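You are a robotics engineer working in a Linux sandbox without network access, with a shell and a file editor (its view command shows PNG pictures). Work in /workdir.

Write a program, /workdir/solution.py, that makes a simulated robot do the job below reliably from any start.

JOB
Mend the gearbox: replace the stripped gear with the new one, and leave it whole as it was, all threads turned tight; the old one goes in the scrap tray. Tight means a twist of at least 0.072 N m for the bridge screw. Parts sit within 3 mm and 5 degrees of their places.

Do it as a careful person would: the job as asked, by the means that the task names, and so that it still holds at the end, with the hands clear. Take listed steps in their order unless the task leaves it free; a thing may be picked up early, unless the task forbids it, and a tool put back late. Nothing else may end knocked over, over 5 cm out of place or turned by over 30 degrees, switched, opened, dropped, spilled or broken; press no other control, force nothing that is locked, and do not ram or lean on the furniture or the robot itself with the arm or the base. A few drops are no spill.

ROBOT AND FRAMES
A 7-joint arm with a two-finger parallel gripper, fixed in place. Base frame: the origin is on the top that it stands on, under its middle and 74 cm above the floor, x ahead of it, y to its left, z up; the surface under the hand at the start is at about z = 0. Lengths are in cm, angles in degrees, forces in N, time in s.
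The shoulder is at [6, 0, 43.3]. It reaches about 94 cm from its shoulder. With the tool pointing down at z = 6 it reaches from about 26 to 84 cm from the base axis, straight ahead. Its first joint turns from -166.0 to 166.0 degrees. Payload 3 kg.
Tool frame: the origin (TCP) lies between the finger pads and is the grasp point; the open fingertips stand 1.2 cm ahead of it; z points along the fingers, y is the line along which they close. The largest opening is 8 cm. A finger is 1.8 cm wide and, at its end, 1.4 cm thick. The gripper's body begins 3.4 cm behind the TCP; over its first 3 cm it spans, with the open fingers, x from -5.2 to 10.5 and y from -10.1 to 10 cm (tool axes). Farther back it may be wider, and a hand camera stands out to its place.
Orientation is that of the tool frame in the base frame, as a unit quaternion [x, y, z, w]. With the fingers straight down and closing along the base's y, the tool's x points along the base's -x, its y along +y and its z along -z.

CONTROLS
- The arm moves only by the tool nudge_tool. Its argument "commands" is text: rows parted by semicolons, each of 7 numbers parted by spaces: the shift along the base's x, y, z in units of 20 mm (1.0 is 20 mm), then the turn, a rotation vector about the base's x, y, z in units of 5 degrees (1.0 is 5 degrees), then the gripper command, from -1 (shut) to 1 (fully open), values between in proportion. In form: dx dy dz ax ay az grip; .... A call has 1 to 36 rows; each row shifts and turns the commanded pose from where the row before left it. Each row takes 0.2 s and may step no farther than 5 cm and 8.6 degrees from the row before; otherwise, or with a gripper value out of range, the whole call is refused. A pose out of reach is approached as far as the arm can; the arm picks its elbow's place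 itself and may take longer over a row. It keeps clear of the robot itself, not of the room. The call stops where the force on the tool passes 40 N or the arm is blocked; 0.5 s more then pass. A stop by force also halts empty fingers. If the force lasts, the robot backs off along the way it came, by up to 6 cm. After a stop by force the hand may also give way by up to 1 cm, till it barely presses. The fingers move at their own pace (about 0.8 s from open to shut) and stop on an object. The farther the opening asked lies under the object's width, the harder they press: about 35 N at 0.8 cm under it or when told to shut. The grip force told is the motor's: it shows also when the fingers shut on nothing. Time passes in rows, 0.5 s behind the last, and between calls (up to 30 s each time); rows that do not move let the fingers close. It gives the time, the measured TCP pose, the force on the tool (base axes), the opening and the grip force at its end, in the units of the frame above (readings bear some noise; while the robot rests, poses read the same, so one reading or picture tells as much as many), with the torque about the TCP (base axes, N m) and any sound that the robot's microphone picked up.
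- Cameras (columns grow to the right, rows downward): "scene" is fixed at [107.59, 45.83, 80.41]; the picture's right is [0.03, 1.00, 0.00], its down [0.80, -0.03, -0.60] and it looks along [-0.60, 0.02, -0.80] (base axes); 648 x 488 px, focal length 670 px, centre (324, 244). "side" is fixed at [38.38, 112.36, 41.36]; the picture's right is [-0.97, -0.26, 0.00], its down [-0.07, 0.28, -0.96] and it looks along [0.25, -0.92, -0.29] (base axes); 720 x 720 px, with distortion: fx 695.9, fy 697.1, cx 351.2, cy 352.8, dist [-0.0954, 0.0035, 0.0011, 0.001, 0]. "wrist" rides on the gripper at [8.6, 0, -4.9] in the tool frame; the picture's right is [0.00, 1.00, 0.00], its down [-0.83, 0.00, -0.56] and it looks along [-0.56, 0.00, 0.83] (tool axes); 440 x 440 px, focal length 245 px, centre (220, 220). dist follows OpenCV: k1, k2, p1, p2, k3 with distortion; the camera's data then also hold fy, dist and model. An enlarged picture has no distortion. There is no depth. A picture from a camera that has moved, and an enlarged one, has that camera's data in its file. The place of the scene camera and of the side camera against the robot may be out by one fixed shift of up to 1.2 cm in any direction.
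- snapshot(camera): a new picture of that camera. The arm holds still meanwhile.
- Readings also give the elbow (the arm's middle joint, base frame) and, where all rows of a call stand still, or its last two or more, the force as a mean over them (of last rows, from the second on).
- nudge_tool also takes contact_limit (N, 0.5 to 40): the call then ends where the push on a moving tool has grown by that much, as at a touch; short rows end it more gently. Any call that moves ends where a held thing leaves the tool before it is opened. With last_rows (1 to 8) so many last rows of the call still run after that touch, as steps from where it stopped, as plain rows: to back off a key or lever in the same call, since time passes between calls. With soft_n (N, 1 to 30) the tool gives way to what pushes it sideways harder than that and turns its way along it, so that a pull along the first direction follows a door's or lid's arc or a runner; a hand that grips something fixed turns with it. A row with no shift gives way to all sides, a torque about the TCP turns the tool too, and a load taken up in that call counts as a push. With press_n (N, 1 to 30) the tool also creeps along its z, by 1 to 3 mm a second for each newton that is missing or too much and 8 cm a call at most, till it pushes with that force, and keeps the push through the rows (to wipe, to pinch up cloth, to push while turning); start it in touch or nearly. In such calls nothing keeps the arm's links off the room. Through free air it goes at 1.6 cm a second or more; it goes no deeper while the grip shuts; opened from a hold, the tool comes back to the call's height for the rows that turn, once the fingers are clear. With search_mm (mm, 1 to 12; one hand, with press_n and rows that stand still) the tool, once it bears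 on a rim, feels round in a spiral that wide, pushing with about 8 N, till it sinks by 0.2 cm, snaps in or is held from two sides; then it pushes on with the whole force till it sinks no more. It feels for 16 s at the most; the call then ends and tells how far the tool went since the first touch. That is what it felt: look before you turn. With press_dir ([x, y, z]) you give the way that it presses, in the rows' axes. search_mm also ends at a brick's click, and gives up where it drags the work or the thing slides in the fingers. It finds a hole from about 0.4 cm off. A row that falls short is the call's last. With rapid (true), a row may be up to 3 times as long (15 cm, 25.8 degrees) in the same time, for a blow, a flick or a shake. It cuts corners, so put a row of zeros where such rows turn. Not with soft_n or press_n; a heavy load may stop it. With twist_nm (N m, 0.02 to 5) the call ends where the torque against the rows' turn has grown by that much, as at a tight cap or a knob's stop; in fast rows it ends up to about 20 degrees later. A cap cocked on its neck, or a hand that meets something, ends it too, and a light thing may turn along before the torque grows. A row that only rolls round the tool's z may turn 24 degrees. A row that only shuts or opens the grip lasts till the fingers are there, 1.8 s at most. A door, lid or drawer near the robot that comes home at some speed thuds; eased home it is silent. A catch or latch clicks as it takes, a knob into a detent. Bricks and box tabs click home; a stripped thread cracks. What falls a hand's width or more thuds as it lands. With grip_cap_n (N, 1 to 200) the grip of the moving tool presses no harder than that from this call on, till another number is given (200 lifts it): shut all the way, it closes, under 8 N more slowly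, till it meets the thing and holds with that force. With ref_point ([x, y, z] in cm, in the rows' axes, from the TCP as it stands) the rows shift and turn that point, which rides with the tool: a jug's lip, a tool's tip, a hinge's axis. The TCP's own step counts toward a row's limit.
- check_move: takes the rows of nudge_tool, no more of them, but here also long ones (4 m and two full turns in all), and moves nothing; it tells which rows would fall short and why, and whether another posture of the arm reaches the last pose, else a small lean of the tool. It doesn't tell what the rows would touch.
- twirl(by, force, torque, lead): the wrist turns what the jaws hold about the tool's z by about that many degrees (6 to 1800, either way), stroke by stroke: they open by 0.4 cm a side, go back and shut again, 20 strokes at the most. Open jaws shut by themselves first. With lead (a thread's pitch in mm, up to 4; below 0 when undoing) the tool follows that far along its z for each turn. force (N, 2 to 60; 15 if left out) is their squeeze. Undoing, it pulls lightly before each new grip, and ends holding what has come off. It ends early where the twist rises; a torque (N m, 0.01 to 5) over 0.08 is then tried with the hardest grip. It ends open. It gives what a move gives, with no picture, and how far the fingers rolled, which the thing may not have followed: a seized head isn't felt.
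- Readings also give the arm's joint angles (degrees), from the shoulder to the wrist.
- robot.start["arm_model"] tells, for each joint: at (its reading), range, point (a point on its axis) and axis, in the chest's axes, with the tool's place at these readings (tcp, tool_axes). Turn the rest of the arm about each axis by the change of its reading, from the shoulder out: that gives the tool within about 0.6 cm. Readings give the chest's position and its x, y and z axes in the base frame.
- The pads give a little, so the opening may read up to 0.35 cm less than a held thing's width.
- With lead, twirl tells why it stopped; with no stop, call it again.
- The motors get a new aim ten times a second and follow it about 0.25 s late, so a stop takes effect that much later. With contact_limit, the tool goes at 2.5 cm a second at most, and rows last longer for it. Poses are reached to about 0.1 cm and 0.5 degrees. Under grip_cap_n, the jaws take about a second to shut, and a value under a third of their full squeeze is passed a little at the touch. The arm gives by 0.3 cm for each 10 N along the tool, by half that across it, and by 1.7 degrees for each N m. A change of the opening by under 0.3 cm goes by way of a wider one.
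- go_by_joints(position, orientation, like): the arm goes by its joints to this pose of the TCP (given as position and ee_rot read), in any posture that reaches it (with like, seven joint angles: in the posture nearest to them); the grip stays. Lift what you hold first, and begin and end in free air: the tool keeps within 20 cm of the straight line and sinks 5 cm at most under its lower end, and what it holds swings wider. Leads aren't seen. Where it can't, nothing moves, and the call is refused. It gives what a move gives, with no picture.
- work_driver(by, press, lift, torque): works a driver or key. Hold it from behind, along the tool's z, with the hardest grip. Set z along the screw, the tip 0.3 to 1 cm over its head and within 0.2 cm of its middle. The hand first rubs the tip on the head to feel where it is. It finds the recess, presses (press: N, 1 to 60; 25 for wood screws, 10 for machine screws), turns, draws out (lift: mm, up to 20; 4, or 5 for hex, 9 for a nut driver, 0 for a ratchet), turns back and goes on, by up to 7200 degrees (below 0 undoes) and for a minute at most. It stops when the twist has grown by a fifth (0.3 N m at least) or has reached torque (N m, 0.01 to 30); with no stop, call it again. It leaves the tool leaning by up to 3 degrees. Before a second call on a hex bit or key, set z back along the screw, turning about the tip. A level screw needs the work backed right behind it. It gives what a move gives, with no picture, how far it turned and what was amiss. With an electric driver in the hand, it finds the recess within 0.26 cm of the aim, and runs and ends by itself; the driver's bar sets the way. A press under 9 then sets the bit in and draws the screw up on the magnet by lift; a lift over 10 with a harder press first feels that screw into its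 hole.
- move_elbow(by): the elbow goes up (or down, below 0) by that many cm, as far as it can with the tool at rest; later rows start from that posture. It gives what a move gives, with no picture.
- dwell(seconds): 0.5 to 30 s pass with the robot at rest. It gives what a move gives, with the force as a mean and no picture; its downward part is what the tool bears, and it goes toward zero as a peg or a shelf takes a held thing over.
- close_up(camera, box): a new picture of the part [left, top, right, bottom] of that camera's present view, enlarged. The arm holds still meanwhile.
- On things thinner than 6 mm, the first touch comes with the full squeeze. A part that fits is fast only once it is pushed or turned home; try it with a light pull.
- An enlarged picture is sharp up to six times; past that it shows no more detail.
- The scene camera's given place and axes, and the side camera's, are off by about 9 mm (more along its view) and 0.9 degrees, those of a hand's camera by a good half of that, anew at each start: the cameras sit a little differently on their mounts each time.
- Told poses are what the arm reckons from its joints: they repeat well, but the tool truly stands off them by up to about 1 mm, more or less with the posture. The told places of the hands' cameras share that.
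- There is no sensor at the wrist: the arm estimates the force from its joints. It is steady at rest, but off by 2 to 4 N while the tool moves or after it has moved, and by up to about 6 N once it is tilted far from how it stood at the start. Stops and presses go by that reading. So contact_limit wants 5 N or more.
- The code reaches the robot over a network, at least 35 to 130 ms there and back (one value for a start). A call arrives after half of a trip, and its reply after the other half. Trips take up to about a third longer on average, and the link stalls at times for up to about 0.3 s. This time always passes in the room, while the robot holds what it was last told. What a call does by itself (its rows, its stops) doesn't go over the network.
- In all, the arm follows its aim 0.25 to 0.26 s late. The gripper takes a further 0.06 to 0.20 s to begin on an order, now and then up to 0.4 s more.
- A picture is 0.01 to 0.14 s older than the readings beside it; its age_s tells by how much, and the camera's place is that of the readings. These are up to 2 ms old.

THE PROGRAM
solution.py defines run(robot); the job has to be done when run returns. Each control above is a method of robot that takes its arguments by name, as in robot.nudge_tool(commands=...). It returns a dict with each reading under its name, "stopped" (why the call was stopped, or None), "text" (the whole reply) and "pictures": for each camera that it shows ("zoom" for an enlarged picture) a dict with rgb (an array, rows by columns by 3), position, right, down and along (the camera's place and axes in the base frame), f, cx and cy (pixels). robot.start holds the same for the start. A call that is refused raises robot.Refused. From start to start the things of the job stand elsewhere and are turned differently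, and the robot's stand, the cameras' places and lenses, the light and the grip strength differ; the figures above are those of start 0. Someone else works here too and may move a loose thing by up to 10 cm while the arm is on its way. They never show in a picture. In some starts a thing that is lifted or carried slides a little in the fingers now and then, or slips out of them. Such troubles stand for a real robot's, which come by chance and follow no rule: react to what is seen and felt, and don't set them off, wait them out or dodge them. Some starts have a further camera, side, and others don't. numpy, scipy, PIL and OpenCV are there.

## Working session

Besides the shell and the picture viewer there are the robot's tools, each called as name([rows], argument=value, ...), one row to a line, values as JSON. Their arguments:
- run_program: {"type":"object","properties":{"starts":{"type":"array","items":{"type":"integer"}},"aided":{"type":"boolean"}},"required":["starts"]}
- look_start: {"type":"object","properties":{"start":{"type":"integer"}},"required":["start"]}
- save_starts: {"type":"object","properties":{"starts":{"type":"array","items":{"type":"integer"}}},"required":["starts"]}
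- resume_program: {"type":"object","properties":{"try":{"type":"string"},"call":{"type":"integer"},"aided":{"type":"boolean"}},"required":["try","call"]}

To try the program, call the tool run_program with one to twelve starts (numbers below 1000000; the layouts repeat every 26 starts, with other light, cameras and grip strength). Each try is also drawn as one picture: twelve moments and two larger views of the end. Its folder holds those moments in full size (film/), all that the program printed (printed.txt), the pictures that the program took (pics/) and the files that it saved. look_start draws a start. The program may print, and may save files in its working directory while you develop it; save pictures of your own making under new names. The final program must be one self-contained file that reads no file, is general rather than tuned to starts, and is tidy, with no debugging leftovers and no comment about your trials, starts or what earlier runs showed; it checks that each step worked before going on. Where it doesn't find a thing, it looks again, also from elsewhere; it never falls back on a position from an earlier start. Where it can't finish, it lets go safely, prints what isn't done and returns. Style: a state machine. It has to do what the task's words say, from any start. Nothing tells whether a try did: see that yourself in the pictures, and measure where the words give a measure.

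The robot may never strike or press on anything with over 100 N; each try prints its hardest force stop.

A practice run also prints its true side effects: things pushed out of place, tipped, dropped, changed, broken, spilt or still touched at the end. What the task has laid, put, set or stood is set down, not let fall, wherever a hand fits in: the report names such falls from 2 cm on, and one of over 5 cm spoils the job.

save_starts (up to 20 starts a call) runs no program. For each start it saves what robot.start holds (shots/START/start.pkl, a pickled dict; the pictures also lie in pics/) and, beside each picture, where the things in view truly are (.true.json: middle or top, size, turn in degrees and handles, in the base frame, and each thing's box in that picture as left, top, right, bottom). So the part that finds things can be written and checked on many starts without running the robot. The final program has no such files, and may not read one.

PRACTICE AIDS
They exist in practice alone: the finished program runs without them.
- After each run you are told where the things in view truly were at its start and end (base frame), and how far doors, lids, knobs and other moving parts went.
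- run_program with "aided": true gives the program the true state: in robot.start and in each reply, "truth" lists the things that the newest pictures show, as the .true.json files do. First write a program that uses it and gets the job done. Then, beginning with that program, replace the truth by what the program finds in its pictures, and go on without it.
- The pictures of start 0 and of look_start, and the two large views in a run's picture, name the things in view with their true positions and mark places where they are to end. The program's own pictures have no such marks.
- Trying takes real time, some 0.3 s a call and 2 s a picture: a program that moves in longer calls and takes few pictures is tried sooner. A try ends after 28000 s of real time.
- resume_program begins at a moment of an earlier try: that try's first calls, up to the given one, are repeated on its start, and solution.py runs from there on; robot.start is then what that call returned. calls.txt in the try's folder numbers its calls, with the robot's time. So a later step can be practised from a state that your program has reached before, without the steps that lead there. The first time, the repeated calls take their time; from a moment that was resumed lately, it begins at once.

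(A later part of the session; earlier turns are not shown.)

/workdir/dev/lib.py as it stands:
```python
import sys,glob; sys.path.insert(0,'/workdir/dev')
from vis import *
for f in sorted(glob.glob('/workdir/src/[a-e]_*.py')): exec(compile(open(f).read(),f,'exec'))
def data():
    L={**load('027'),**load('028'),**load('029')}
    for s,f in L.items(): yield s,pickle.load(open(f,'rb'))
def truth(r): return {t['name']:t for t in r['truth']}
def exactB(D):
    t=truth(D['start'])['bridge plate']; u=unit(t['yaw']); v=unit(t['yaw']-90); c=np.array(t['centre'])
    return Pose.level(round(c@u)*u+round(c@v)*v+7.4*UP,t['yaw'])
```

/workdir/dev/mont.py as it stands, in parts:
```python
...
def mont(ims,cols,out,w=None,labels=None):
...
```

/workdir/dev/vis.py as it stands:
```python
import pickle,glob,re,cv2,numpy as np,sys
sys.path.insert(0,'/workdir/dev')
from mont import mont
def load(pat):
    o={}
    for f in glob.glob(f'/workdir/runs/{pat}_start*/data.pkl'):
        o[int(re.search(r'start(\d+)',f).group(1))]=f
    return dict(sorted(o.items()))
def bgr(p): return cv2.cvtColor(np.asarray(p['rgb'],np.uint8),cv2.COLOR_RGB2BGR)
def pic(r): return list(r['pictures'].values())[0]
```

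```bash
cd /workdir && for d in runs/005_start0 runs/006_start0 runs/007_start0 runs/015_start0 runs/016_start0 runs/017_start0 ; do echo "== $d"; cut -c1-330 $d/printed.txt | head -30; done
```

```text
== runs/005_start0
twirl | time: 184.5 | position: [62.83, 41.79, 10.36] | wrist_force: [-1.1, -0.2, -0.4] | moment: [0.04, 0.0, -0.1] | opening: 0.79 | grip_force: 26.6 | fingers rolled: -710.0 | strokes: 5 | stopped: it has come off its thread and is still held
     T bridge screw [62.8, 41.8, 8.6] 153.0 0 [7.8, 9.4]
     T bridge screw [51.7, 53.0, 7.6] 135.0 0 [6.9, 8.4]
lift | time: 186.5 | position: [62.76, 41.84, 12.44] | wrist_force: [-0.2, 0.0, -0.9] | moment: [0.02, -0.02, -0.11] | opening: 0.79 | grip_force: 26.8
     T bridge screw [62.8, 41.8, 10.7] 153.0 0 [9.9, 11.5]
     T bridge screw [51.7, 53.0, 7.6] 135.0 0 [6.9, 8.4]
STOP stopped in row 14: the force on the tool changed by as much as was asked; the commanded pose now lies on the row's line, as far along as the tool got
down | time: 190.2 | position: [62.85, 41.87, 9.87] | wrist_force: [-0.8, -0.1, 0.7] | moment: [0.0, -0.08, -0.06] | opening: 0.75 | grip_force: 25.7 | stopped in row 14: the force on the tool changed by as much as was asked; the commanded pose now lies on the row's line, as far along as the tool got
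     T bridge screw [62.9, 41.8, 8.1] 151.0 0 [7.3, 8.9]
     T bridge screw [51.7, 53.0, 7.6] 135.0 0 [6.9, 8.4]
twirl | time: 251.3 | position: [62.83, 41.83, 9.54] | wrist_force: [-0.1, -0.9, -0.9] | mean force: [-0.25, -0.67, -0.79] | moment: [0.14, -0.01, -0.05] | opening: 1.5 | grip_force: 0.1 | fingers rolled: 1210.0 | strokes: 7
     T bridge screw [62.9, 41.8, 7.8] 26.0 0 [7.1, 8.6]
     T bridge screw [51.7, 53.0, 7.6] 135.0 0 [6.9, 8.4]
twirl | time: 333.6 | position: [62.82, 41.79, 9.38] | wrist_force: [0.4, 0.1, 0.2] | mean force: [0.5, 0.2, 0.17] | moment: [0.06, -0.1, -0.07] | opening: 1.53 | grip_force: 0.1 | fingers rolled: 974.0 | strokes: 9 | stopped: the twist at the wrist rose to the torque asked for
     T bridge screw [62.9, 41.8, 7.6] 132.0 0 [6.9, 8.4]
     T bridge screw [51.7, 53.0, 7.6] 135.0 0 [6.9, 8.4]
== runs/006_start0
twirl 0.1 | time: 349.4 | position: [62.82, 41.79, 9.34] | wrist_force: [-0.5, 0.0, -0.2] | mean force: [-0.55, 0.0, -0.1] | moment: [0.0, -0.06, -0.05] | opening: 1.5 | grip_force: 0.2 | fingers rolled: 60.0 | strokes: 2
     T bridge screw [62.9, 41.8, 7.6] 131.0 0 [6.9, 8.4]
     T bridge screw [51.7, 53.0, 7.6] 135.0 0 [6.9, 8.4]
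twirl 0.12 | time: 356.7 | position: [62.85, 41.81, 9.33] | wrist_force: [-0.8, 0.2, 0.0] | mean force: [-0.71, 0.43, 0.06] | moment: [-0.09, -0.16, -0.13] | opening: 1.47 | grip_force: 0.0 | fingers rolled: 60.0 | strokes: 1
     T bridge screw [62.9, 41.8, 7.6] 130.0 0 [6.9, 8.4]
     T bridge screw [51.7, 53.0, 7.6] 135.0 0 [6.9, 8.4]
twirl 0.15 | time: 363.1 | position: [62.85, 41.81, 9.32] | wrist_force: [0.4, 0.7, -0.9] | mean force: [0.35, 0.62, -0.84] | moment: [-0.02, 0.02, -0.02] | opening: 1.47 | grip_force: 0.0 | fingers rolled: 60.0 | strokes: 1
     T bridge screw [62.9, 41.8, 7.6] 130.0 0 [6.9, 8.4]
     T bridge screw [51.7, 53.0, 7.6] 135.0 0 [6.9, 8.4]
twirl 0.2 | time: 375.8 | position: [62.84, 41.83, 9.32] | wrist_force: [0.1, -0.7, 0.3] | mean force: [0.07, -0.63, 0.21] | moment: [0.09, -0.04, -0.02] | opening: 1.47 | grip_force: 0.1 | fingers rolled: 60.0 | strokes: 1
     T bridge screw [62.9, 41.8, 7.6] 129.0 0 [6.9, 8.4]
     T bridge screw [51.7, 53.0, 7.6] 135.0 0 [6.9, 8.4]
twirl 0.25 | time: 388.5 | position: [62.84, 41.82, 9.32] | wrist_force: [0.0, -0.2, -1.0] | mean force: [0.1, -0.14, -1.03] | moment: [-0.05, 0.02, -0.03] | opening: 1.46 | grip_force: 0.1 | fingers rolled: 60.0 | strokes: 1
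     T bridge screw [62.9, 41.8, 7.6] 129.0 0 [6.9, 8.4]
     T bridge screw [51.7, 53.0, 7.6] 135.0 0 [6.9, 8.4]
twirl 0.3 | time: 400.9 | position: [62.85, 41.8, 9.31] | wrist_force: [0.5, 0.1, 0.0] | mean force: [0.37, 0.12, -0.01] | moment: [-0.02, -0.01, -0.08] | opening: 1.46 | grip_force: 0.1 | fingers rolled: 60.0 | strokes: 1
     T bridge screw [62.9, 41.8, 7.6] 128.0 0 [6.9, 8.4]
     T bridge screw [51.7, 53.0, 7.6] 135.0 0 [6.9, 8.4]
twirl 0.4 | time: 413.5 | position: [62.86, 41.8, 9.32] | wrist_force: [0.3, -0.7, -0.4] | mean force: [0.21, -0.56, -0.39] | moment: [0.17, 0.0, -0.08] | opening: 1.47 | grip_force: 0.2 | fingers rolled: 60.0 | strokes: 1
     T bridge screw [62.9, 41.8, 7.6] 128.0 0 [6.9, 8.4]
     T bridge screw [51.7, 53.0, 7.6] 135.0 0 [6.9, 8.4]
twirl 0.6 | time: 426.2 | position: [62.86, 41.78, 9.35] | wrist_force: [0.7, 0.1, -1.2] | mean force: [0.66, 0.21, -1.14] | moment: [0.07, 0.07, -0.06] | opening: 1.46 | grip_force: 0.0 | fingers rolled: 60.0 | strokes: 1
     T bridge screw [62.9, 41.8, 7.6] 128.0 0 [6.9, 8.4]
     T bridge screw [51.7, 53.0, 7.6] 135.0 0 [6.9, 8.4]
== runs/007_start0
 | time: 339.2 | position: [62.86, 41.78, 9.37] | wrist_force: [0.2, 0.1, 0.3] | mean force: [0.25, 0.2, 0.39] | moment: [0.06, -0.11, -0.06] | opening: 1.53 | grip_force: 0.1
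rest (array([ 0.013, -0.119, -0.081]), array([0.013, 0.016, 0.019]))
open cw (array([ 0.047, -0.084, -0.086]), array([0.028, 0.019, 0.007]))
open ccw (array([ 0.   , -0.067, -0.075]), array([0.039, 0.022, 0.012]))
 | time: 437.5 | position: [62.85, 41.76, 9.39] | wrist_force: [-1.8, 0.2, 0.3] | mean force: [-1.04, 0.4, -0.17] | moment: [0.11, -0.04, -0.05] | opening: 0.73 | grip_force: 35.0
shut (array([ 0.016,  0.005, -0.058]), array([0.046, 0.042, 0.026]))
-2 first [0.21, 0.0, -0.02] (array([ 0.123,  0.001, -0.044]), array([0.039, 0.05 , 0.02 ])) [131.0, 135.0] -18.7 35.0 0.73
-2 first [0.15, 0.06, -0.08] (array([ 0.063,  0.059, -0.031]), array([0.035, 0.041, 0.034])) [130.0, 135.0] -16.8 34.7 0.73
-4 first [0.07, -0.02, 0.01] (array([ 0.065, -0.053, -0.014]), array([0.04 , 0.048, 0.02 ])) [129.0, 135.0] -13.3 35.0 0.73
-8 first [0.04, 0.07, 0.0] (array([ 0.035, -0.014, -0.038]), array([0.047, 0.05 , 0.031])) [128.0, 135.0] -6.4 35.1 0.74
-16 first [0.02, -0.08, -0.06] (array([ 0.002, -0.048, -0.067]), array([0.012, 0.029, 0.009])) [128.0, 135.0] -6.7 24.9 0.0
4 first [0.14, -0.05, -0.13] (array([ 0.146,  0.02 , -0.152]), array([0.014, 0.03 , 0.011])) [128.0, 135.0] -10.0 25.3 0.0
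4 first [0.15, 0.01, -0.09] (array([ 0.121,  0.07 , -0.081]), array([0.014, 0.019, 0.009])) [128.0, 135.0] -13.8 25.4 0.0
4 first [0.14, 0.0, -0.08] (array([ 0.117,  0.03 , -0.062]), array([0.02 , 0.016, 0.015])) [128.0, 135.0] -16.9 25.4 0.0
8 first [0.02, -0.09, -0.08] (array([ 0.002, -0.018, -0.055]), array([0.016, 0.018, 0.019])) [128.0, 135.0] -24.2 24.8 0.0
8 first [0.06, -0.02, -0.13] (array([-0.017, -0.015, -0.129]), array([0.024, 0.014, 0.009])) [128.0, 135.0] -31.0 25.3 0.0
16 first [0.05, 0.1, 0.01] (array([0.044, 0.11 , 0.002]), array([0.016, 0.017, 0.013])) [128.0, 135.0] -45.3 25.3 0.0
-16 first [-0.03, 0.04, -0.1] (array([-0.076,  0.001, -0.144]), array([0.03 , 0.039, 0.028])) [128.0, 135.0] -31.3 25.3 0.0
-8 first [0.0, 0.14, -0.17] (array([ 0.016,  0.135, -0.166]), array([0.017, 0.018, 0.014])) [128.0, 135.0] -24.4 25.1 0.0
-8 first [0.06, 0.15, -0.03] (array([ 0.06 ,  0.121, -0.026]), array([0.04 , 0.021, 0.009])) [128.0, 135.0] -17.3 25.3 0.0
-4 first [0.01, 0.07, -0.07] (array([-0.049,  0.039, -0.043]), array([0.014, 0.015, 0.007])) [128.0, 135.0] -14.0 24.7 0.0
-4 first [0.01, 0.01, -0.17] (array([ 0.028,  0.026, -0.158]), array([0.012, 0.017, 0.012])) [128.0, 135.0] -10.3 25.1 0.0
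-4 first [-0.03, 0.12, -0.1] (array([-0.003,  0.069, -0.072]), array([0.018, 0.012, 0.019])) [128.0, 135.0] -6.7 24.5 0.0
-8 first [-0.12, 0.14, -0.1] (array([-0.105,  0.11 , -0.083]), array([0.015, 0.034, 0.008])) [128.0, 135.0] 0.4 25.3 0.0
== runs/015_start0
down [46.24, 64.67, 1.61] op 5.2 0.1 F [-0.5, 0.7, -0.5] None None
     T cross screwdriver [43.1, 57.0, 1.5] -112.0 0 [0.0, 3.1]
shut [46.22, 64.67, 1.59] op 3.31 3.7 F [-0.2, 0.0, -0.6] None None
     T cross screwdriver [43.0, 57.0, 1.5] -113.0 0 [0.0, 3.1]
arc 15 [46.03, 64.12, 5.11] op 3.31 4.1 F [-0.2, -0.2, -2.1] None None
     T cross screwdriver [43.2, 56.5, 3.4] -110.0 13 [-0.4, 7.2]
arc 30 [45.2, 62.34, 9.5] op 3.31 3.7 F [0.8, 1.4, -0.7] None None
     T cross screwdriver [43.1, 55.3, 5.9] -107.0 29 [-0.5, 12.2]
arc 45 [44.14, 59.71, 13.37] op 3.31 3.8 F [1.0, -0.4, -1.7] None None
     T cross screwdriver [42.9, 53.8, 8.0] -101.0 46 [-0.5, 16.5]
arc 60 [42.76, 56.19, 16.35] op 3.28 2.8 F [0.5, -0.5, -0.5] None None
     T cross screwdriver [41.8, 51.9, 9.5] -100.0 64 [-0.4, 19.5]
arc 75 [41.08, 51.9, 18.12] op 3.25 2.0 F [0.5, 0.0, -1.1] None None
     T cross screwdriver [40.6, 50.0, 10.4] -88.0 85 [0.0, 20.8]
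arc 90 [39.32, 47.58, 18.74] op 3.24 1.5 F [-0.1, 0.6, -2.3] None None
     T cross screwdriver [38.9, 45.9, 11.0] -83.0 87 [0.6, 21.3]
hard [39.29, 47.56, 18.76] op 3.16 32.2 F [0.0, 0.5, -2.4] None None
     T cross screwdriver [38.9, 45.9, 11.0] -82.0 87 [0.6, 21.3]
lift [39.31, 47.54, 21.76] op 3.16 32.2 F [0.3, 1.2, -2.2] None None
     T cross screwdriver [38.9, 45.9, 14.0] -83.0 87 [3.6, 24.3]
== runs/016_start0
shut [45.67, 63.38, 1.96] op 3.35 4.3 F [-0.6, 0.6, -0.6] None None
     T cross screwdriver [43.1, 57.0, 1.5] -112.0 0 [0.0, 3.1]
arc 60 [42.39, 55.14, 15.62] op 3.34 4.6 F [0.6, 0.6, -1.7] None None
     T cross screwdriver [39.9, 48.8, 15.1] -112.0 1 [13.3, 16.8]
arc 75 [40.77, 51.24, 17.45] op 3.34 4.9 F [0.0, -0.4, -1.4] None None
     T cross screwdriver [38.2, 44.8, 16.9] -112.0 1 [15.1, 18.6]
arc 90 [38.98, 46.97, 18.01] op 3.34 5.0 F [0.8, 0.1, -0.9] None None
     T cross screwdriver [36.5, 40.6, 17.4] -112.0 1 [15.6, 19.2]
hard [38.98, 46.99, 17.97] op 3.28 32.6 F [0.8, -0.2, -0.9] None None
     T cross screwdriver [36.5, 40.6, 17.3] -112.0 2 [15.5, 19.2]
lift [39.0, 46.95, 27.97] op 3.28 32.7 F [-0.3, -0.6, -1.2] None None
     T cross screwdriver [36.5, 40.6, 27.3] -112.0 2 [25.5, 29.2]
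over [51.6, 53.03, 27.99] op 3.28 32.4 F [-0.1, 1.0, -1.5] None None
     T cross screwdriver [49.1, 46.6, 27.4] -112.0 2 [25.5, 29.2]
== runs/017_start0
level [39.29, 47.58, 28.74] op 3.16 F [-0.3, 0.2, -1.4] Mz -0.09 [135.0, 135.0] [38.95 46.13 10.7 ] [ 0.   -0.02 -1.  ] None None
over [51.96, 54.49, 28.51] op 3.16 F [-0.9, 0.3, -2.2] Mz -0.17 [135.0, 135.0] [51.54 53.03 10.4 ] [ 0.   -0.02 -1.  ] None None
over [52.08, 54.48, 27.0] op 3.16 F [-0.5, -0.3, -1.3] Mz -0.04 [135.0, 135.0] [51.75 53.03  8.9 ] [ 0.   -0.02 -1.  ] None None
STOP stopped in row 14: the force on the tool changed by as much as was asked; the commanded pose now lies on the row's line, as far along as the tool got
touch [52.13, 54.5, 26.07] op 3.16 F [-0.6, -0.6, -0.6] Mz -0.02 [135.0, 135.0] [51.74 53.03  8.  ] [ 0.   -0.02 -1.  ] stopped in row 14: the force on the tool changed by as much  None
```

```bash
cd /workdir && for d in runs/012_start3 runs/019_start3 runs/020_start0; do echo "== $d"; cut -c1-250 $d/printed.txt | head -24; done; sed -n '/^def run/,$p' runs/019_start3/solution.py
```

```text
== runs/012_start3
pull 8 [37.5, 45.89, 9.25] op 0.79 19.8 F [0.2, -0.1, -1.2] None stopped in row 4: the force on the tool changed by
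pull 11 [37.59, 46.0, 9.26] op 0.79 19.4 F [-0.7, 0.1, -2.2] None stopped in row 5: the force on the tool changed by
pull 14 [37.54, 46.02, 10.17] op 0.0 15.6 F [-0.4, 0.3, -2.6] None stopped in row 9: the held thing left the tool; th
pull 17 [37.54, 46.06, 10.18] op 0.0 15.8 F [-0.6, 0.7, -0.4] None stopped in row 9: the held thing left the tool; th
pull 20 [37.51, 46.07, 10.15] op 0.0 15.3 F [1.1, -0.7, -0.9] None stopped in row 9: the held thing left the tool; th
pull 24 [37.56, 46.03, 10.11] op 0.0 15.8 F [-0.5, 0.1, 0.5] None stopped in row 9: the held thing left the tool; th
pull 30 [37.47, 46.04, 10.15] op 0.0 15.5 F [1.5, 0.3, 1.0] None stopped in row 8: the held thing left the tool; th
press [48.74, 34.82, 9.63] op 0.0 15.2 F [-6.0, -5.5, 19.7] [-6.23, -5.45, 18.61] None
drag [48.77, 34.83, 9.61] op 0.0 15.6 F [-7.2, -5.8, 20.5] None None
drag [48.8, 34.85, 9.61] op 0.0 15.9 F [-9.1, -8.7, 21.4] None None
drag [48.87, 34.92, 9.62] op 0.0 15.5 F [-9.7, -10.4, 22.7] None None
drag [48.92, 34.95, 9.62] op 0.0 15.0 F [-9.1, -9.7, 19.5] None None
drag [48.99, 35.02, 9.55] op 0.83 16.7 F [-0.8, -2.1, 0.7] None stopped in row 2: the force on the tool passed its
drag [49.05, 35.08, 9.3] op 0.79 16.3 F [-6.0, -6.1, 18.0] None None
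== runs/019_start3
press 3 [-0.22 -0.31 -1.87] [135.0, 135.0] [37.55, 46.02, 9.62] op 0.0 F [-2.14, -0.95, 32.78] None None
   roll [135.0, 116.0] [37.74, 45.93, 9.6] op 0.0 F [1.3, -6.5, 31.4] None None
press 4 [-0.34 -0.33 -1.95] [135.0, 116.0] [37.64, 46.02, 9.6] op 0.0 F [-0.6, -2.11, 33.68] None None
   roll [135.0, 113.0] [37.79, 45.87, 9.61] op 0.0 F [2.6, -6.3, 35.3] None None
press 4 [-0.24 -0.36 -1.95] [135.0, 113.0] [37.57, 46.05, 9.61] op 0.0 F [-0.69, -1.88, 33.57] None None
   roll [135.0, 112.0] [37.83, 45.88, 9.62] op 0.0 F [2.9, -7.9, 32.6] None None
press 4 [-0.38 -0.33 -1.92] [135.0, 112.0] [48.78, 34.75, 9.58] op 0.47 F [-2.34, -3.28, 32.66] None None
   roll [127.0, 112.0] [48.81, 34.71, 9.59] op 0.43 F [-0.8, -2.7, 31.2] None None
Traceback (most recent call last):
  File "solution.py", line 50, in run
    r=rows([(*(d/2),0)]*2+[(0,0,0,0)]*3); tot+=d; F=np.array(r['mean force'])-F0
                                                             ~^^^^^^^^^^^^^^
KeyError: 'mean force'
== runs/020_start0
down [51.63, 53.63, 26.27] F [0.2, -0.4, 2.4] j7 -12.2 135.0 None []
engage [51.92, 53.59, 26.16] F [-0.1, 1.0, 2.2] j7 16.4 130.0 None []
down [51.95, 53.57, 26.16] F [-0.6, 0.5, 4.4] j7 16.3 130.0 None []
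turn 0.05 [52.2, 53.37, 26.16] F [0.5, -0.1, 0.1] j7 30.6 113.0 stopped in row 26: the torque grew by th []
turn 0.072 [52.02, 53.52, 26.17] F [-0.7, 0.8, -0.2] j7 20.0 126.0 stopped in row 17: the torque grew by th []
turn 0.1 [52.15, 53.41, 26.19] F [-0.5, -0.2, -0.3] j7 31.7 114.0 stopped in row 24: the torque grew by th []
turn 0.072 [51.91, 53.54, 26.19] F [1.2, -0.4, -0.2] j7 12.7 133.0 stopped in row 12: the torque grew by th []
turn 0.12 [52.05, 53.44, 26.18] F [-0.5, 0.0, -0.1] j7 19.4 126.0 stopped in row 16: the torque grew by th []
turn 0.15 [52.13, 53.43, 26.18] F [0.0, -0.2, 0.1] j7 24.8 121.0 stopped in row 20: the torque grew by th []
turn 0.15 [52.12, 53.39, 26.2] F [0.1, 0.3, -0.8] j7 33.1 113.0 stopped in row 25: the torque grew by th []
turn 0.2 [52.19, 53.31, 26.17] F [-0.2, 0.3, -1.0] j7 39.3 106.0 stopped in row 29: the torque grew by th []
turn 0.2 [52.03, 53.49, 26.19] F [-0.3, 0.2, 1.1] j7 27.7 119.0 stopped in row 21: the torque grew by th []
turn 0.25 [52.19, 53.17, 26.18] F [-0.1, 0.4, 1.2] j7 63.3 82.0 stopped in row 10: the torque grew by th []
turn 0.3 [52.15, 53.05, 26.18] F [0.5, -0.9, 0.2] j7 67.6 77.0 stopped in row 14: the torque grew by th []
def run(robot):
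    A=Arm(robot); A.g=-1
    def Y(r): return [t['yaw'] for t in r['truth'] if t['name']=='bridge screw']
    def rows(rs,**kw):
        r=robot.nudge_tool(commands='; '.join(' '.join('%.4f'%v for v in [*(np.array(x[:3])/2),0,0,x[3]/5,A.g]) for x in rs),**kw); A.sync(r); return r
    def st(r,tag): print(tag,Y(r),r['position'],'op',r['opening'],'F',r.get('mean force') or r['wrist_force'],r['stopped'] and r['stopped'][:50],r.get('sound'))
    for P,g in ((np.array([37.52,45.95,9.23]),-1),(np.array([48.69,34.78,9.23]),-0.9)):
        A.go(A.p+[0,0,1.5]); A.go(P+[0,0,1.5],down(255)); A.g=g; r=rows([(0,0,0,0)]*5)
        Q=P+[0,0,0.4]
        for k in range(3):
            A.go(Q+[0,0,0.3],down(255)); r=A.go(Q+[0,0,0.3],down(255),hold=3); F0=np.array(r['mean force'])
            tot=np.zeros(3)
            d=np.array([0,0,-(A.p[2]-Q[2])-0.5])
            for i in range(5):
                r=rows([(*(d/2),0)]*2+[(0,0,0,0)]*3); tot+=d; F=np.array(r['mean force'])-F0
                if r['stopped'] or (F[2]>32 and np.hypot(*F[:2])<3): break
                d=np.array([0.02*F[0],0.02*F[1],-0.03*(35-F[2])])
            st(r,'press %d %s'%(i,np.round(tot,2)))
            r=rows([(0,0,0,-5)]*14); st(r,'   roll')
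            r=rows([(*(-tot/2),0)]*2)
    r=A.go(Q+[0,0,2])
```

```bash
cd /workdir && for d in runs/008_start0 runs/009_start0 runs/011_start3 runs/013_start3 runs/014_start3 runs/018_start0; do echo "== $d"; cut -c1-130 $d/printed.txt | head -34; done
```

```text
== runs/008_start0
STOP stopped in row 22: the force on the tool changed by as much as was asked; the commanded pose now lies on the row's line, as f
touch | time: 342.1 | position: [51.68, 52.97, 9.23] | wrist_force: [-0.1, 0.3, 0.4] | moment: [-0.08, -0.03, -0.03] | opening: 2.
 | time: 344.0 | position: [51.71, 52.99, 9.23] | wrist_force: [0.1, -1.8, 0.4] | mean force: [-0.14, -2.3, 0.62] | moment: [-0.13
roll -10 {'twist_nm': 0.04} [132.0, 135.0] j7 11.5 z 9.23 op 0.79 35.1 F [0.3, -0.2, -0.3] M [-0.03, 0.02, -0.03] stopped in row 2
roll -10 {'twist_nm': 0.06} [132.0, 134.0] j7 11.8 z 9.25 op 0.78 35.1 F [1.0, -0.1, -0.5] M [-0.09, -0.08, 0.01] stopped in row 3
roll -10 {'twist_nm': 0.08} [132.0, 127.0] j7 19.5 z 9.23 op 0.78 35.0 F [3.2, 0.2, -0.4] M [-0.1, -0.12, -0.06] None t 356.1 40
roll -10 {'twist_nm': 0.1} [132.0, 120.0] j7 20.1 z 9.25 op 0.78 35.2 F [2.7, -2.8, 0.9] M [-0.06, 0.06, 0.0] None t 363.6 54
roll -10 {'twist_nm': 0.12} [132.0, 117.0] j7 19.9 z 9.26 op 0.77 35.6 F [0.5, -3.1, 0.5] M [0.04, -0.24, -0.05] None t 370.9 67
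roll -10 {'twist_nm': 0.15} [132.0, 115.0] j7 20.1 z 9.23 op 0.77 35.2 F [3.1, -0.8, 0.3] M [-0.19, -0.24, -0.06] None t 379.1 86
roll -10 {'twist_nm': 0.2} [132.0, 114.0] j7 19.7 z 9.24 op 0.78 35.1 F [2.9, -1.1, -1.1] M [-0.05, -0.18, 0.0] None t 386.6 101
roll 10 {'twist_nm': 0.04} [132.0, 114.0] j7 11.4 z 9.23 op 0.75 35.1 F [-0.7, -1.6, 0.2] M [-0.05, -0.02, -0.02] stopped in row 2
roll 10 {'twist_nm': 0.06} [132.0, 114.0] j7 11.2 z 9.23 op 0.75 35.5 F [-0.3, -0.5, -0.3] M [-0.01, -0.01, -0.01] stopped in row 
roll 10 {'twist_nm': 0.08} [132.0, 114.0] j7 10.7 z 9.23 op 0.75 35.3 F [-0.2, -1.3, 0.1] M [0.06, 0.05, -0.04] stopped in row 4: 
roll 10 {'twist_nm': 0.1} [132.0, 115.0] j7 9.8 z 9.23 op 0.75 34.8 F [0.0, -0.9, -0.8] M [0.04, 0.03, -0.01] stopped in row 4: th
roll 10 {'twist_nm': 0.12} [132.0, 116.0] j7 4.1 z 9.23 op 0.77 34.5 F [-0.4, -0.4, 0.5] M [-0.13, -0.06, -0.02] stopped in row 15
== runs/009_start0
roll -15 0.5 {'twist_nm': 0.02} screw 135.0 dj7 11.7 z 9.3 op 1.62 Mz 0.0 stopped in row 29: None
roll -15 0.5 {'twist_nm': 0.03} screw 135.0 dj7 13.2 z 9.29 op 1.62 Mz -0.1 None None
roll -15 0.5 {'twist_nm': 0.04} screw 135.0 dj7 13.2 z 9.29 op 1.62 Mz -0.13 None None
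roll -15 0.5 {'twist_nm': 0.06} screw 135.0 dj7 12.9 z 9.3 op 1.62 Mz -0.07 None None
roll -15 3 {'twist_nm': 0.02} screw 135.0 dj7 12.8 z 9.29 op 1.62 Mz -0.1 None None
roll -15 3 {'twist_nm': 0.03} screw 135.0 dj7 12.9 z 9.28 op 1.62 Mz -0.1 None None
roll -15 3 {'twist_nm': 0.04} screw 135.0 dj7 12.8 z 9.35 op 1.62 Mz -0.03 None None
roll -15 3 {'twist_nm': 0.06} screw 135.0 dj7 13.3 z 9.3 op 1.62 Mz -0.12 None None
roll 60 5 {} screw -165.0 dj7 -52.8 z 9.34 op 0.75 Mz -0.05 None None
roll -45 2 {'twist_nm': 0.03} screw -172.0 dj7 5.6 z 9.23 op 0.78 Mz 0.0 stopped in row 5:  None
roll -45 2 {'twist_nm': 0.04} screw 143.0 dj7 39.0 z 9.22 op 0.77 Mz -0.1 None None
roll -45 2 {'twist_nm': 0.05} screw 136.0 dj7 7.1 z 9.24 op 0.77 Mz -0.1 stopped in row 6:  None
roll -45 2 {'twist_nm': 0.06} screw 124.0 dj7 11.4 z 9.25 op 0.78 Mz -0.05 stopped in row 8:  None
roll -45 2 {'twist_nm': 0.07} screw 120.0 dj7 5.1 z 9.23 op 0.77 Mz 0.03 stopped in row 5:  None
roll -45 2 {'twist_nm': 0.08} screw 115.0 dj7 39.0 z 9.23 op 0.77 Mz 0.0 None None
roll -45 2 {'twist_nm': 0.09} screw 112.0 dj7 39.3 z 9.25 op 0.75 Mz -0.03 None None
roll -45 2 {'twist_nm': 0.1} screw 112.0 dj7 9.1 z 9.23 op 0.78 Mz -0.08 stopped in row 6:  None
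roll -45 2 {'twist_nm': 0.11} screw 110.0 dj7 33.4 z 9.31 op 0.74 Mz -0.05 stopped in row 20: None
roll -45 2 {'twist_nm': 0.12} screw 108.0 dj7 39.0 z 9.23 op 0.78 Mz 0.09 None None
roll -45 2 {'twist_nm': 0.14} screw 107.0 dj7 38.8 z 9.23 op 0.78 Mz 0.01 None None
roll -45 2 {'twist_nm': 0.16} screw 106.0 dj7 39.0 z 9.25 op 0.78 Mz -0.06 None None
roll -45 2 {'twist_nm': 0.2} screw 105.0 dj7 38.9 z 9.24 op 0.78 Mz -0.08 None None
twirl 0.1 | time: 507.7 | position: [51.61, 52.99, 9.3] | wrist_force: [1.1, -1.0, 1.0] | mean force: [0.96, -0.76, 1.06] | moment
105.0
twirl 0.12 | time: 532.0 | position: [51.57, 53.03, 9.44] | wrist_force: [0.7, -0.8, -0.1] | mean force: [1.06, -0.35, -0.88] | mo
103.0
twirl 0.15 | time: 554.9 | position: [51.77, 53.02, 9.4] | wrist_force: [0.0, -0.2, 0.4] | mean force: [-0.32, -0.65, 0.66] | mome
103.0
== runs/011_start3
STOP stopped in row 22: the force on the tool changed by as much as was asked; the commanded pose now lies on the row's line, as f
touch | time: 11.0 | position: [37.47, 45.86, 9.24] | wrist_force: [0.9, -0.5, -2.1] | moment: [0.06, 0.05, 0.18] | opening: 1.58 
roll -45 3 {'twist_nm': 0.05} screw [135.0, 135.0] dj7 4.9 p [37.57, 45.96, 9.24] op 0.79 20.4 F [1.3, -0.5, -1.0] Mz 0.2 stopped 
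roll -45 3 {'twist_nm': 0.06} screw [135.0, 136.0] dj7 0.4 p [37.57, 45.96, 9.23] op 0.79 19.9 F [-0.2, -0.8, -0.4] Mz 0.11 stoppe
roll -45 3 {'twist_nm': 0.07} screw [135.0, 133.0] dj7 16.1 p [37.55, 45.94, 9.23] op 0.79 19.4 F [-0.4, 1.4, -2.1] Mz 0.08 stoppe
roll -45 3 {'twist_nm': 0.08} screw [135.0, 130.0] dj7 35.1 p [37.53, 45.93, 9.23] op 0.79 20.1 F [-3.1, -1.8, 5.1] Mz 0.0 None No
roll -45 3 {'twist_nm': 0.09} screw [135.0, 130.0] dj7 5.9 p [37.53, 45.93, 9.24] op 0.79 20.3 F [-1.1, 0.7, -1.0] Mz 0.07 stopped
roll -45 3 {'twist_nm': 0.1} screw [135.0, 129.0] dj7 6.8 p [37.53, 45.92, 9.24] op 0.79 20.1 F [-1.0, -1.5, 0.3] Mz 0.39 stopped 
STOP stopped in row 14: the force on the tool changed by as much as was asked; the commanded pose now lies on the row's line, as f
touch top | time: 52.2 | position: [48.66, 34.71, 9.63] | wrist_force: [0.4, 0.1, 1.0] | moment: [-0.12, -0.09, 0.02] | opening: 0
[48.77, 34.82, 9.6] [-7.9, -7.3, 30.7]
roll -45 3 {'twist_nm': 0.05, 'press_n': 30} screw [132.0, 129.0] dj7 0.9 p [48.79, 34.82, 9.62] op 0.0 15.2 F [0.9, 0.1, 0.2] Mz 
[48.65, 34.82, 9.62] [-9.6, -6.3, 29.2]
roll -45 3 {'twist_nm': 0.06, 'press_n': 30} screw [121.0, 129.0] dj7 34.4 p [48.9, 34.9, 9.62] op 0.0 15.1 F [-6.7, -4.6, 31.0] M
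[48.69, 34.88, 9.62] [0.9, 2.7, 28.6]
roll -45 3 {'twist_nm': 0.08, 'press_n': 30} screw [120.0, 129.0] dj7 34.4 p [48.76, 34.86, 9.6] op 0.0 14.9 F [0.0, 0.1, 31.2] Mz
[48.65, 34.7, 9.61] [-3.5, -1.5, 30.6]
roll -45 3 {'twist_nm': 0.1, 'press_n': 30} screw [150.0, 129.0] dj7 8.0 p [48.62, 34.72, 9.62] op 0.0 15.2 F [-2.3, -2.0, 5.4] Mz
[48.72, 34.82, 9.62] [-11.6, -6.2, 30.0]
roll -45 3 {'twist_nm': 0.12, 'press_n': 30} screw [125.0, 129.0] dj7 18.6 p [48.8, 34.82, 9.63] op 0.0 15.3 F [0.7, -2.0, 3.3] Mz
[48.81, 34.84, 9.63] [-8.1, -5.5, 30.5]
roll -45 3 {'twist_nm': 0.15, 'press_n': 30} screw [120.0, 129.0] dj7 34.6 p [49.04, 34.78, 9.63] op 0.0 15.6 F [-4.7, -11.0, 30.4
== runs/013_start3
back [135.0, 165.0] [37.5, 45.87, 9.24] op 0.79 F [-0.3, -0.1, -0.5] None Mz 0.25 None None
press 12 [135.0, 165.0] [37.57, 45.99, 9.65] op 0.0 F [-2.3, -3.5, 5.4] [-2.23, -3.62, 5.26] Mz 0.31 None None
   roll [135.0, 135.0] [37.69, 45.9, 9.62] op 0.0 F [1.4, -2.4, 7.1] None Mz 0.12 None None
press 16 [135.0, 135.0] [37.61, 46.0, 9.63] op 0.0 F [-4.1, -4.0, 9.2] [-4.09, -4.18, 9.13] Mz 0.14 None None
   roll [135.0, 133.0] [37.71, 45.84, 9.63] op 0.0 F [1.1, -4.0, 9.4] None Mz 0.19 None None
press 20 [135.0, 133.0] [37.52, 45.96, 9.61] op 0.0 F [-3.4, -5.6, 10.8] [-3.53, -5.61, 11.06] Mz 0.07 None None
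   roll [135.0, 132.0] [37.79, 45.92, 9.62] op 0.0 F [2.3, -2.1, 11.7] None Mz 0.07 None None
press 20 [135.0, 132.0] [37.53, 45.99, 9.62] op 0.0 F [-3.2, -4.4, 13.2] [-3.47, -4.5, 13.64] Mz 0.03 None None
   roll [135.0, 130.0] [37.78, 46.04, 9.62] op 0.0 F [4.6, -5.8, 11.6] None Mz 0.19 None None
press 25 [135.0, 130.0] [37.58, 46.01, 9.61] op 0.0 F [-4.9, -6.8, 18.0] [-5.0, -7.01, 18.16] Mz 0.11 None None
   roll [135.0, 125.0] [37.79, 45.93, 9.59] op 0.0 F [0.1, -6.6, 17.2] None Mz 0.27 None None
press 25 [135.0, 125.0] [37.52, 45.97, 9.63] op 0.0 F [-4.2, -6.8, 16.8] [-4.36, -6.94, 16.92] Mz 0.09 None None
   roll [135.0, 124.0] [37.76, 45.88, 9.62] op 0.0 F [0.8, -7.7, 15.6] None Mz 0.14 None None
press 30 [135.0, 124.0] [37.56, 45.95, 9.6] op 0.0 F [-5.5, -8.6, 19.8] [-5.68, -8.82, 20.03] Mz 0.12 None None
   roll [135.0, 122.0] [37.8, 45.91, 9.63] op 0.0 F [1.0, -10.8, 21.1] None Mz 0.15 None None
press 30 [135.0, 122.0] [37.58, 46.0, 9.6] op 0.0 F [-4.6, -8.6, 22.0] [-5.04, -9.25, 22.04] Mz 0.28 None None
   roll [135.0, 121.0] [37.88, 45.94, 9.63] op 0.0 F [3.4, -5.0, 16.8] None Mz 0.21 None None
press 35 [135.0, 121.0] [37.61, 45.98, 9.61] op 0.0 F [-5.7, -7.2, 22.3] [-6.33, -8.12, 22.83] Mz 0.18 None None
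   roll [135.0, 120.0] [37.82, 45.92, 9.62] op 0.0 F [0.6, -8.6, 25.1] None Mz 0.09 None None
press 35 [135.0, 120.0] [37.5, 46.04, 9.61] op 0.0 F [-6.7, -9.2, 26.2] [-7.16, -9.62, 26.48] Mz 0.02 None None
   roll [135.0, 119.0] [37.84, 46.01, 9.63] op 0.0 F [4.1, -7.5, 21.6] None Mz 0.21 None None
press 35 [135.0, 119.0] [37.53, 45.98, 9.61] op 0.0 F [-4.4, -8.7, 23.3] [-4.92, -8.99, 23.89] Mz 0.09 None None
   roll [135.0, 118.0] [37.84, 46.01, 9.61] op 0.0 F [1.0, -7.2, 23.2] None Mz 0.06 None None
press 35 [135.0, 118.0] [37.48, 46.04, 9.62] op 0.0 F [-5.7, -9.1, 24.3] [-5.73, -9.07, 24.35] Mz 0.16 None None
   roll [135.0, 117.0] [37.83, 46.14, 9.61] op 0.0 F [1.4, -7.2, 23.2] None Mz 0.08 None None
== runs/014_start3
back yaw 159.0 n -0.06 t -0.02 z -0.03 op 0.79 Fn 0.8 Ft -0.1 Fz 0.0 None None
free yaw 159.0 n -1.68 t -0.50 z 0.00 op 0.0 Fn 0.2 Ft 0.3 Fz 0.1 None None
touch yaw 159.0 n -1.30 t -0.51 z -0.01 op 0.0 Fn -2.3 Ft 1.2 Fz 0.2 stopped in row 12: the force o None
in yaw 159.0 n -1.29 t -0.52 z -0.02 op 0.0 Fn -4.9 Ft 0.5 Fz 0.9 None None
in yaw 159.0 n -1.29 t -0.51 z -0.04 op 0.0 Fn -4.2 Ft 0.7 Fz 0.1 None None
in yaw 158.0 n -1.27 t -0.51 z -0.05 op 0.0 Fn -9.0 Ft 0.0 Fz 2.6 None None
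in yaw 158.0 n -1.26 t -0.51 z -0.04 op 0.0 Fn -13.8 Ft -0.3 Fz 4.4 None None
in yaw 158.0 n -1.26 t -0.51 z -0.05 op 0.0 Fn -13.8 Ft -0.1 Fz 4.5 None None
in yaw 158.0 n -1.24 t -0.51 z -0.04 op 0.0 Fn -17.8 Ft -0.6 Fz 6.2 None None
in yaw 158.0 n -1.24 t -0.50 z -0.04 op 0.0 Fn -21.5 Ft -0.6 Fz 7.6 None None
in yaw 158.0 n -1.23 t -0.51 z -0.04 op 0.0 Fn -21.5 Ft -0.6 Fz 7.8 None None
along yaw 158.0 n -1.23 t -0.51 z -0.04 op 0.0 Fn -23.7 Ft -1.8 Fz 8.4 None None
along yaw 158.0 n -1.23 t -0.51 z -0.04 op 0.0 Fn -23.9 Ft -1.8 Fz 8.2 None None
along yaw 158.0 n -1.23 t -0.51 z -0.04 op 0.0 Fn -22.2 Ft -2.9 Fz 7.5 None None
along yaw 158.0 n -1.23 t -0.51 z -0.04 op 0.0 Fn -24.0 Ft -4.9 Fz 8.3 None None
along yaw 158.0 n -1.23 t -0.51 z -0.04 op 0.0 Fn -22.5 Ft -5.9 Fz 7.8 None None
along yaw 158.0 n -1.23 t -0.51 z -0.04 op 0.0 Fn -22.3 Ft -5.6 Fz 7.8 None None
along yaw 157.0 n -1.22 t -0.50 z -0.04 op 0.0 Fn -24.3 Ft -7.4 Fz 9.0 None None
along yaw 157.0 n -1.23 t -0.49 z -0.04 op 0.0 Fn -22.7 Ft -8.4 Fz 8.4 None None
along yaw 156.0 n -1.23 t -0.48 z -0.03 op 0.0 Fn -24.8 Ft -9.8 Fz 9.7 None None
along yaw 156.0 n -1.23 t -0.48 z -0.04 op 0.0 Fn -24.7 Ft -9.8 Fz 9.9 None None
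along yaw 156.0 n -1.23 t -0.48 z -0.04 op 0.0 Fn -22.4 Ft -11.0 Fz 9.3 None None
along yaw 155.0 n -1.23 t -0.47 z -0.04 op 0.0 Fn -24.6 Ft -13.1 Fz 10.2 None None
along yaw 155.0 n -1.23 t -0.47 z -0.04 op 0.0 Fn -24.2 Ft -13.3 Fz 10.3 None None
along yaw 154.0 n -1.24 t -0.46 z -0.04 op 0.0 Fn -22.3 Ft -14.5 Fz 9.8 None None
along yaw 154.0 n -1.24 t -0.46 z -0.03 op 0.0 Fn -24.4 Ft -15.7 Fz 10.9 None None
along yaw 154.0 n -1.24 t -0.45 z -0.04 op 0.0 Fn -22.8 Ft -17.0 Fz 9.9 None None
along yaw 152.0 n -1.25 t -0.43 z 0.00 op 0.0 Fn -25.0 Ft -18.3 Fz 10.8 None None
along yaw 150.0 n -1.25 t -0.40 z 0.00 op 0.0 Fn -25.3 Ft -18.0 Fz 11.3 None None
along yaw 143.0 n -1.25 t -0.35 z -0.01 op 0.0 Fn -25.2 Ft -18.0 Fz 11.1 None None
along yaw 138.0 n -1.25 t -0.30 z -0.01 op 0.0 Fn -25.2 Ft -18.1 Fz 11.0 None None
along yaw 138.0 n -1.26 t -0.30 z -0.02 op 0.0 Fn -25.3 Ft -18.1 Fz 11.0 None None
along yaw 137.0 n -1.29 t -0.28 z -0.02 op 0.0 Fn -25.8 Ft -21.1 Fz 11.7 None None
== runs/018_start0
over [51.58, 53.58, 27.05] op 3.16 F [1.4, -0.2, -1.7] Mz -0.12 j7 -12.0 [135.0, 135.0] None None
STOP stopped in row 13: the force on the tool changed by as much as was asked; the commanded pose now lies on the row's line, as f
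touch [51.6, 53.68, 26.28] op 3.15 F [0.9, -1.1, -0.5] Mz -0.1 j7 -12.0 [135.0, 135.0] stopped in row 13: the force on the tool ch
press [51.72, 53.81, 26.27] op 3.15 F [-0.1, -0.4, 11.8] Mz -0.08 j7 -12.0 [135.0, 135.0] None None
turn 0.06 [52.19, 53.53, 26.18] op 3.15 F [-0.6, 0.5, 0.9] Mz -0.04 j7 17.0 [135.0, 128.0] stopped in row 33: the torque grew by t
      [52.23, 53.5, 26.18] op 3.15 F [-0.4, 0.0, 0.3] Mz -0.02 j7 16.9 [135.0, 128.0] None None
turn 0.06 [52.3, 53.57, 26.17] op 3.15 F [0.1, 0.7, -0.1] Mz -0.01 j7 18.2 [135.0, 127.0] stopped in row 3: the torque grew by the
      [52.3, 53.57, 26.17] op 3.15 F [0.0, 0.6, -0.1] Mz -0.03 j7 18.2 [135.0, 127.0] None None
turn 0.1 [52.62, 53.49, 26.17] op 3.15 F [0.3, -0.1, -0.4] Mz -0.07 j7 30.6 [135.0, 115.0] stopped in row 14: the torque grew by t
      [52.61, 53.5, 26.17] op 3.15 F [0.4, -0.2, -0.7] Mz -0.09 j7 30.6 [135.0, 115.0] None None
turn 0.1 [52.71, 53.55, 26.17] op 3.15 F [-0.3, 0.1, -0.5] Mz -0.09 j7 35.7 [135.0, 110.0] stopped in row 7: the torque grew by th
      [52.71, 53.56, 26.17] op 3.15 F [-0.4, -0.3, -0.6] Mz -0.09 j7 35.7 [135.0, 110.0] None None
turn 0.15 [53.02, 53.55, 26.16] op 3.15 F [-1.4, 0.5, -0.2] Mz -0.02 j7 39.0 [135.0, 107.0] stopped in row 6: the torque grew by t
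      [53.02, 53.54, 26.16] op 3.15 F [-1.2, 0.7, -0.8] Mz -0.04 j7 39.1 [135.0, 107.0] None None
turn 0.15 [53.13, 53.62, 26.15] op 3.15 F [-1.1, 0.5, -0.3] Mz -0.04 j7 40.2 [135.0, 106.0] stopped in row 3: the torque grew by t
      [53.14, 53.62, 26.15] op 3.15 F [-1.4, 0.3, -0.8] Mz -0.03 j7 40.2 [135.0, 106.0] None None
turn 0.2 [53.39, 53.48, 26.15] op 3.15 F [-0.7, 0.0, -0.1] Mz -0.04 j7 45.6 [135.0, 101.0] stopped in row 7: the torque grew by th
      [53.37, 53.49, 26.15] op 3.15 F [-0.2, -0.2, -0.9] Mz -0.05 j7 45.7 [135.0, 101.0] None None
turn 0.25 [53.58, 53.58, 26.14] op 3.15 F [-0.6, -0.2, -0.4] Mz 0.01 j7 47.0 [135.0, 100.0] stopped in row 3: the torque grew by t
      [53.6, 53.57, 26.14] op 3.15 F [-0.8, -0.5, -0.4] Mz -0.03 j7 46.9 [135.0, 100.0] None None
turn 0.3 [53.9, 53.57, 26.08] op 3.15 F [-1.1, 0.2, 0.0] Mz 0.05 j7 49.0 [135.0, 98.0] stopped in row 4: the torque grew by the am
      [53.9, 53.56, 26.08] op 3.15 F [-1.1, 0.2, -0.5] Mz 0.03 j7 49.0 [135.0, 98.0] None None
turn 0.4 [54.04, 53.54, 26.1] op 3.15 F [0.6, -0.1, 0.5] Mz 0.15 j7 52.3 [135.0, 95.0] stopped in row 5: the torque grew by the am
      [54.04, 53.54, 26.1] op 3.15 F [0.6, 0.0, 0.3] Mz 0.14 j7 52.3 [135.0, 95.0] None None
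turn 0.5 [54.2, 52.37, 26.05] op 3.15 F [-0.4, 0.4, 0.3] Mz 0.06 j7 78.0 [135.0, 68.0] stopped in row 30: the torque grew by the a
      [54.19, 52.37, 26.05] op 3.15 F [-0.5, 0.3, 0.2] Mz 0.04 j7 78.0 [135.0, 68.0] None None
```

```bash
cd /workdir && cat > dev/t4.py <<'E'
from lib import *
for s,D in data():
    if s==0:
        for t in D['start']['truth']: print({k:v for k,v in t.items() if k not in('box','boxes','handles')})
        print({k:(pic(v)['rgb'].shape,pic(v)['f']) for k,v in D.items() if k!='start'})
ims=[];lab=[]
for s,D in data():
    if s in (0,1,2,3,5,7,9,12,15,20,24,25): ims.append(bgr(pic(D['survey'])));lab.append(s)
mont(ims,4,'dev/m1.png',440,lab)
E
python3 dev/t4.py; sed -n '/^def run/,$p' runs/029_start24/solution.py
```

```text
{'name': 'steel pinion', 'centre': [60.0, 44.7, 5.8], 'size': [2.8, 2.8, 3.1], 'yaw': 135.0, 'tilt': 0, 'foot_top_z': [4.2, 7.3]}
{'name': 'new gear', 'centre': [73.4, 45.5, 1.6], 'size': [5.6, 5.6, 3.1], 'yaw': 70.0, 'tilt': 0, 'foot_top_z': [0.0, 3.1]}
{'name': 'brass gear', 'centre': [54.6, 50.1, 6.3], 'size': [5.6, 5.6, 2.0], 'yaw': 135.0, 'tilt': 0, 'foot_top_z': [5.3, 7.3]}
{'name': 'bridge plate', 'centre': [57.3, 47.4, 7.7], 'size': [18.0, 2.4, 0.6], 'yaw': 135.0, 'tilt': 0, 'foot_top_z': [7.4, 8.0]}
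{'name': 'bridge screw', 'centre': [62.9, 41.8, 7.6], 'size': [0.9, 0.9, 1.5], 'yaw': 135.0, 'tilt': 0, 'foot_top_z': [6.9, 8.4]}
{'name': 'bridge screw', 'centre': [51.7, 53.0, 7.6], 'size': [0.9, 0.9, 1.5], 'yaw': 135.0, 'tilt': 0, 'foot_top_z': [6.9, 8.4]}
{'name': 'stripped gear', 'centre': [57.1, 47.2, 5.8], 'size': [5.6, 5.1, 3.1], 'yaw': 135.0, 'tilt': 0, 'foot_top_z': [4.2, 7.3]}
{'name': 'scrap', 'top': [63.3, 29.6, 0.4], 'size': [12.4, 10.4], 'yaw': 76.0}
{'name': 'leaflet', 'centre': [36.4, 15.6, 13.3], 'size': [42.0, 19.3, 26.5], 'yaw': 150.0, 'tilt': 0, 'foot_top_z': [0.0, 26.5]}
{'name': 'scrap tray', 'centre': [63.3, 29.6, 1.4], 'size': [13.0, 11.0, 2.8], 'yaw': 76.0, 'tilt': 0, 'foot_top_z': [0.0, 2.8]}
{'name': 'label roll', 'centre': [63.6, -14.1, 13.5], 'size': [7.0, 6.7, 5.0], 'yaw': 135.0, 'tilt': 0, 'foot_top_z': [11.0, 16.0]}
{'survey': ((440, 440, 3), 245.0), 'quad0': ((440, 440, 3), 468.6), 'quad1': ((440, 440, 3), 468.6), 'quad2': ((440, 440, 3), 468.6), 'quad3': ((440, 440, 3), 468.6), 'scene': ((488, 648, 3), 670.4), 'new_wide': ((440, 440, 3), 245.0), 'new': ((440, 440, 3), 829.1), 'cal0': ((440, 440, 3), 299.4), 'cal1': ((440, 440, 3), 336.8), 'cal2': ((440, 440, 3), 299.4), 'cal3': ((440, 440, 3), 336.8)}
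def run(robot):
    print=lambda *a:None
    a=Arm(robot); D={'start':{k:v for k,v in robot.start.items()}}
    T={t['name']:t for t in robot.start['truth']}
    B=at_height(T['bridge plate']['centre'],0); yaw=T['bridge plate']['yaw']; u=unit(yaw); v=unit(yaw-90)
    def shot(name,box=(0,0,440,440)):
        r=robot.close_up(camera='wrist',box=list(box)); D[name]=r
    a.move(at_height(a.aim,max(a.aim[2],38)))
    phi=bearing(B-SHOULDER)
    print(a.move(B-10.4*unit(phi)+36*UP,phi+360,34*unit(phi),hold=1),a.reply['joint angles'])
    shot('survey')
    for i,b in enumerate([(0,0,230,230),(210,0,440,230),(0,150,230,380),(210,150,440,380)]): shot('quad%d'%i,b)
    D['scene']=robot.close_up(camera='scene',box=[0,0,648,488])
    N=at_height(T['new gear']['centre'],0); pn=bearing(N-SHOULDER)
    print(a.move(N-8.6*unit(pn)+14*UP,pn+360,(0,0,0),hold=1),a.reply['joint angles'])
    shot('new_wide'); shot('new',(155,0,285,130))
    for k,(d,z,box) in enumerate([(-3*v,16,(40,0,400,360)),(0*u,18,(60,20,380,340)),(3*v,16,(40,0,400,360)),(0*u,18,(60,20,380,340))]):
        h=yaw+270-90*k
        ok=a.move(B+d+z*UP,h,hold=1); print(ok,h,a.reply['joint angles'])
        shot('cal%d'%k,box)
    pickle.dump(D,open('data.pkl','wb'))
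```

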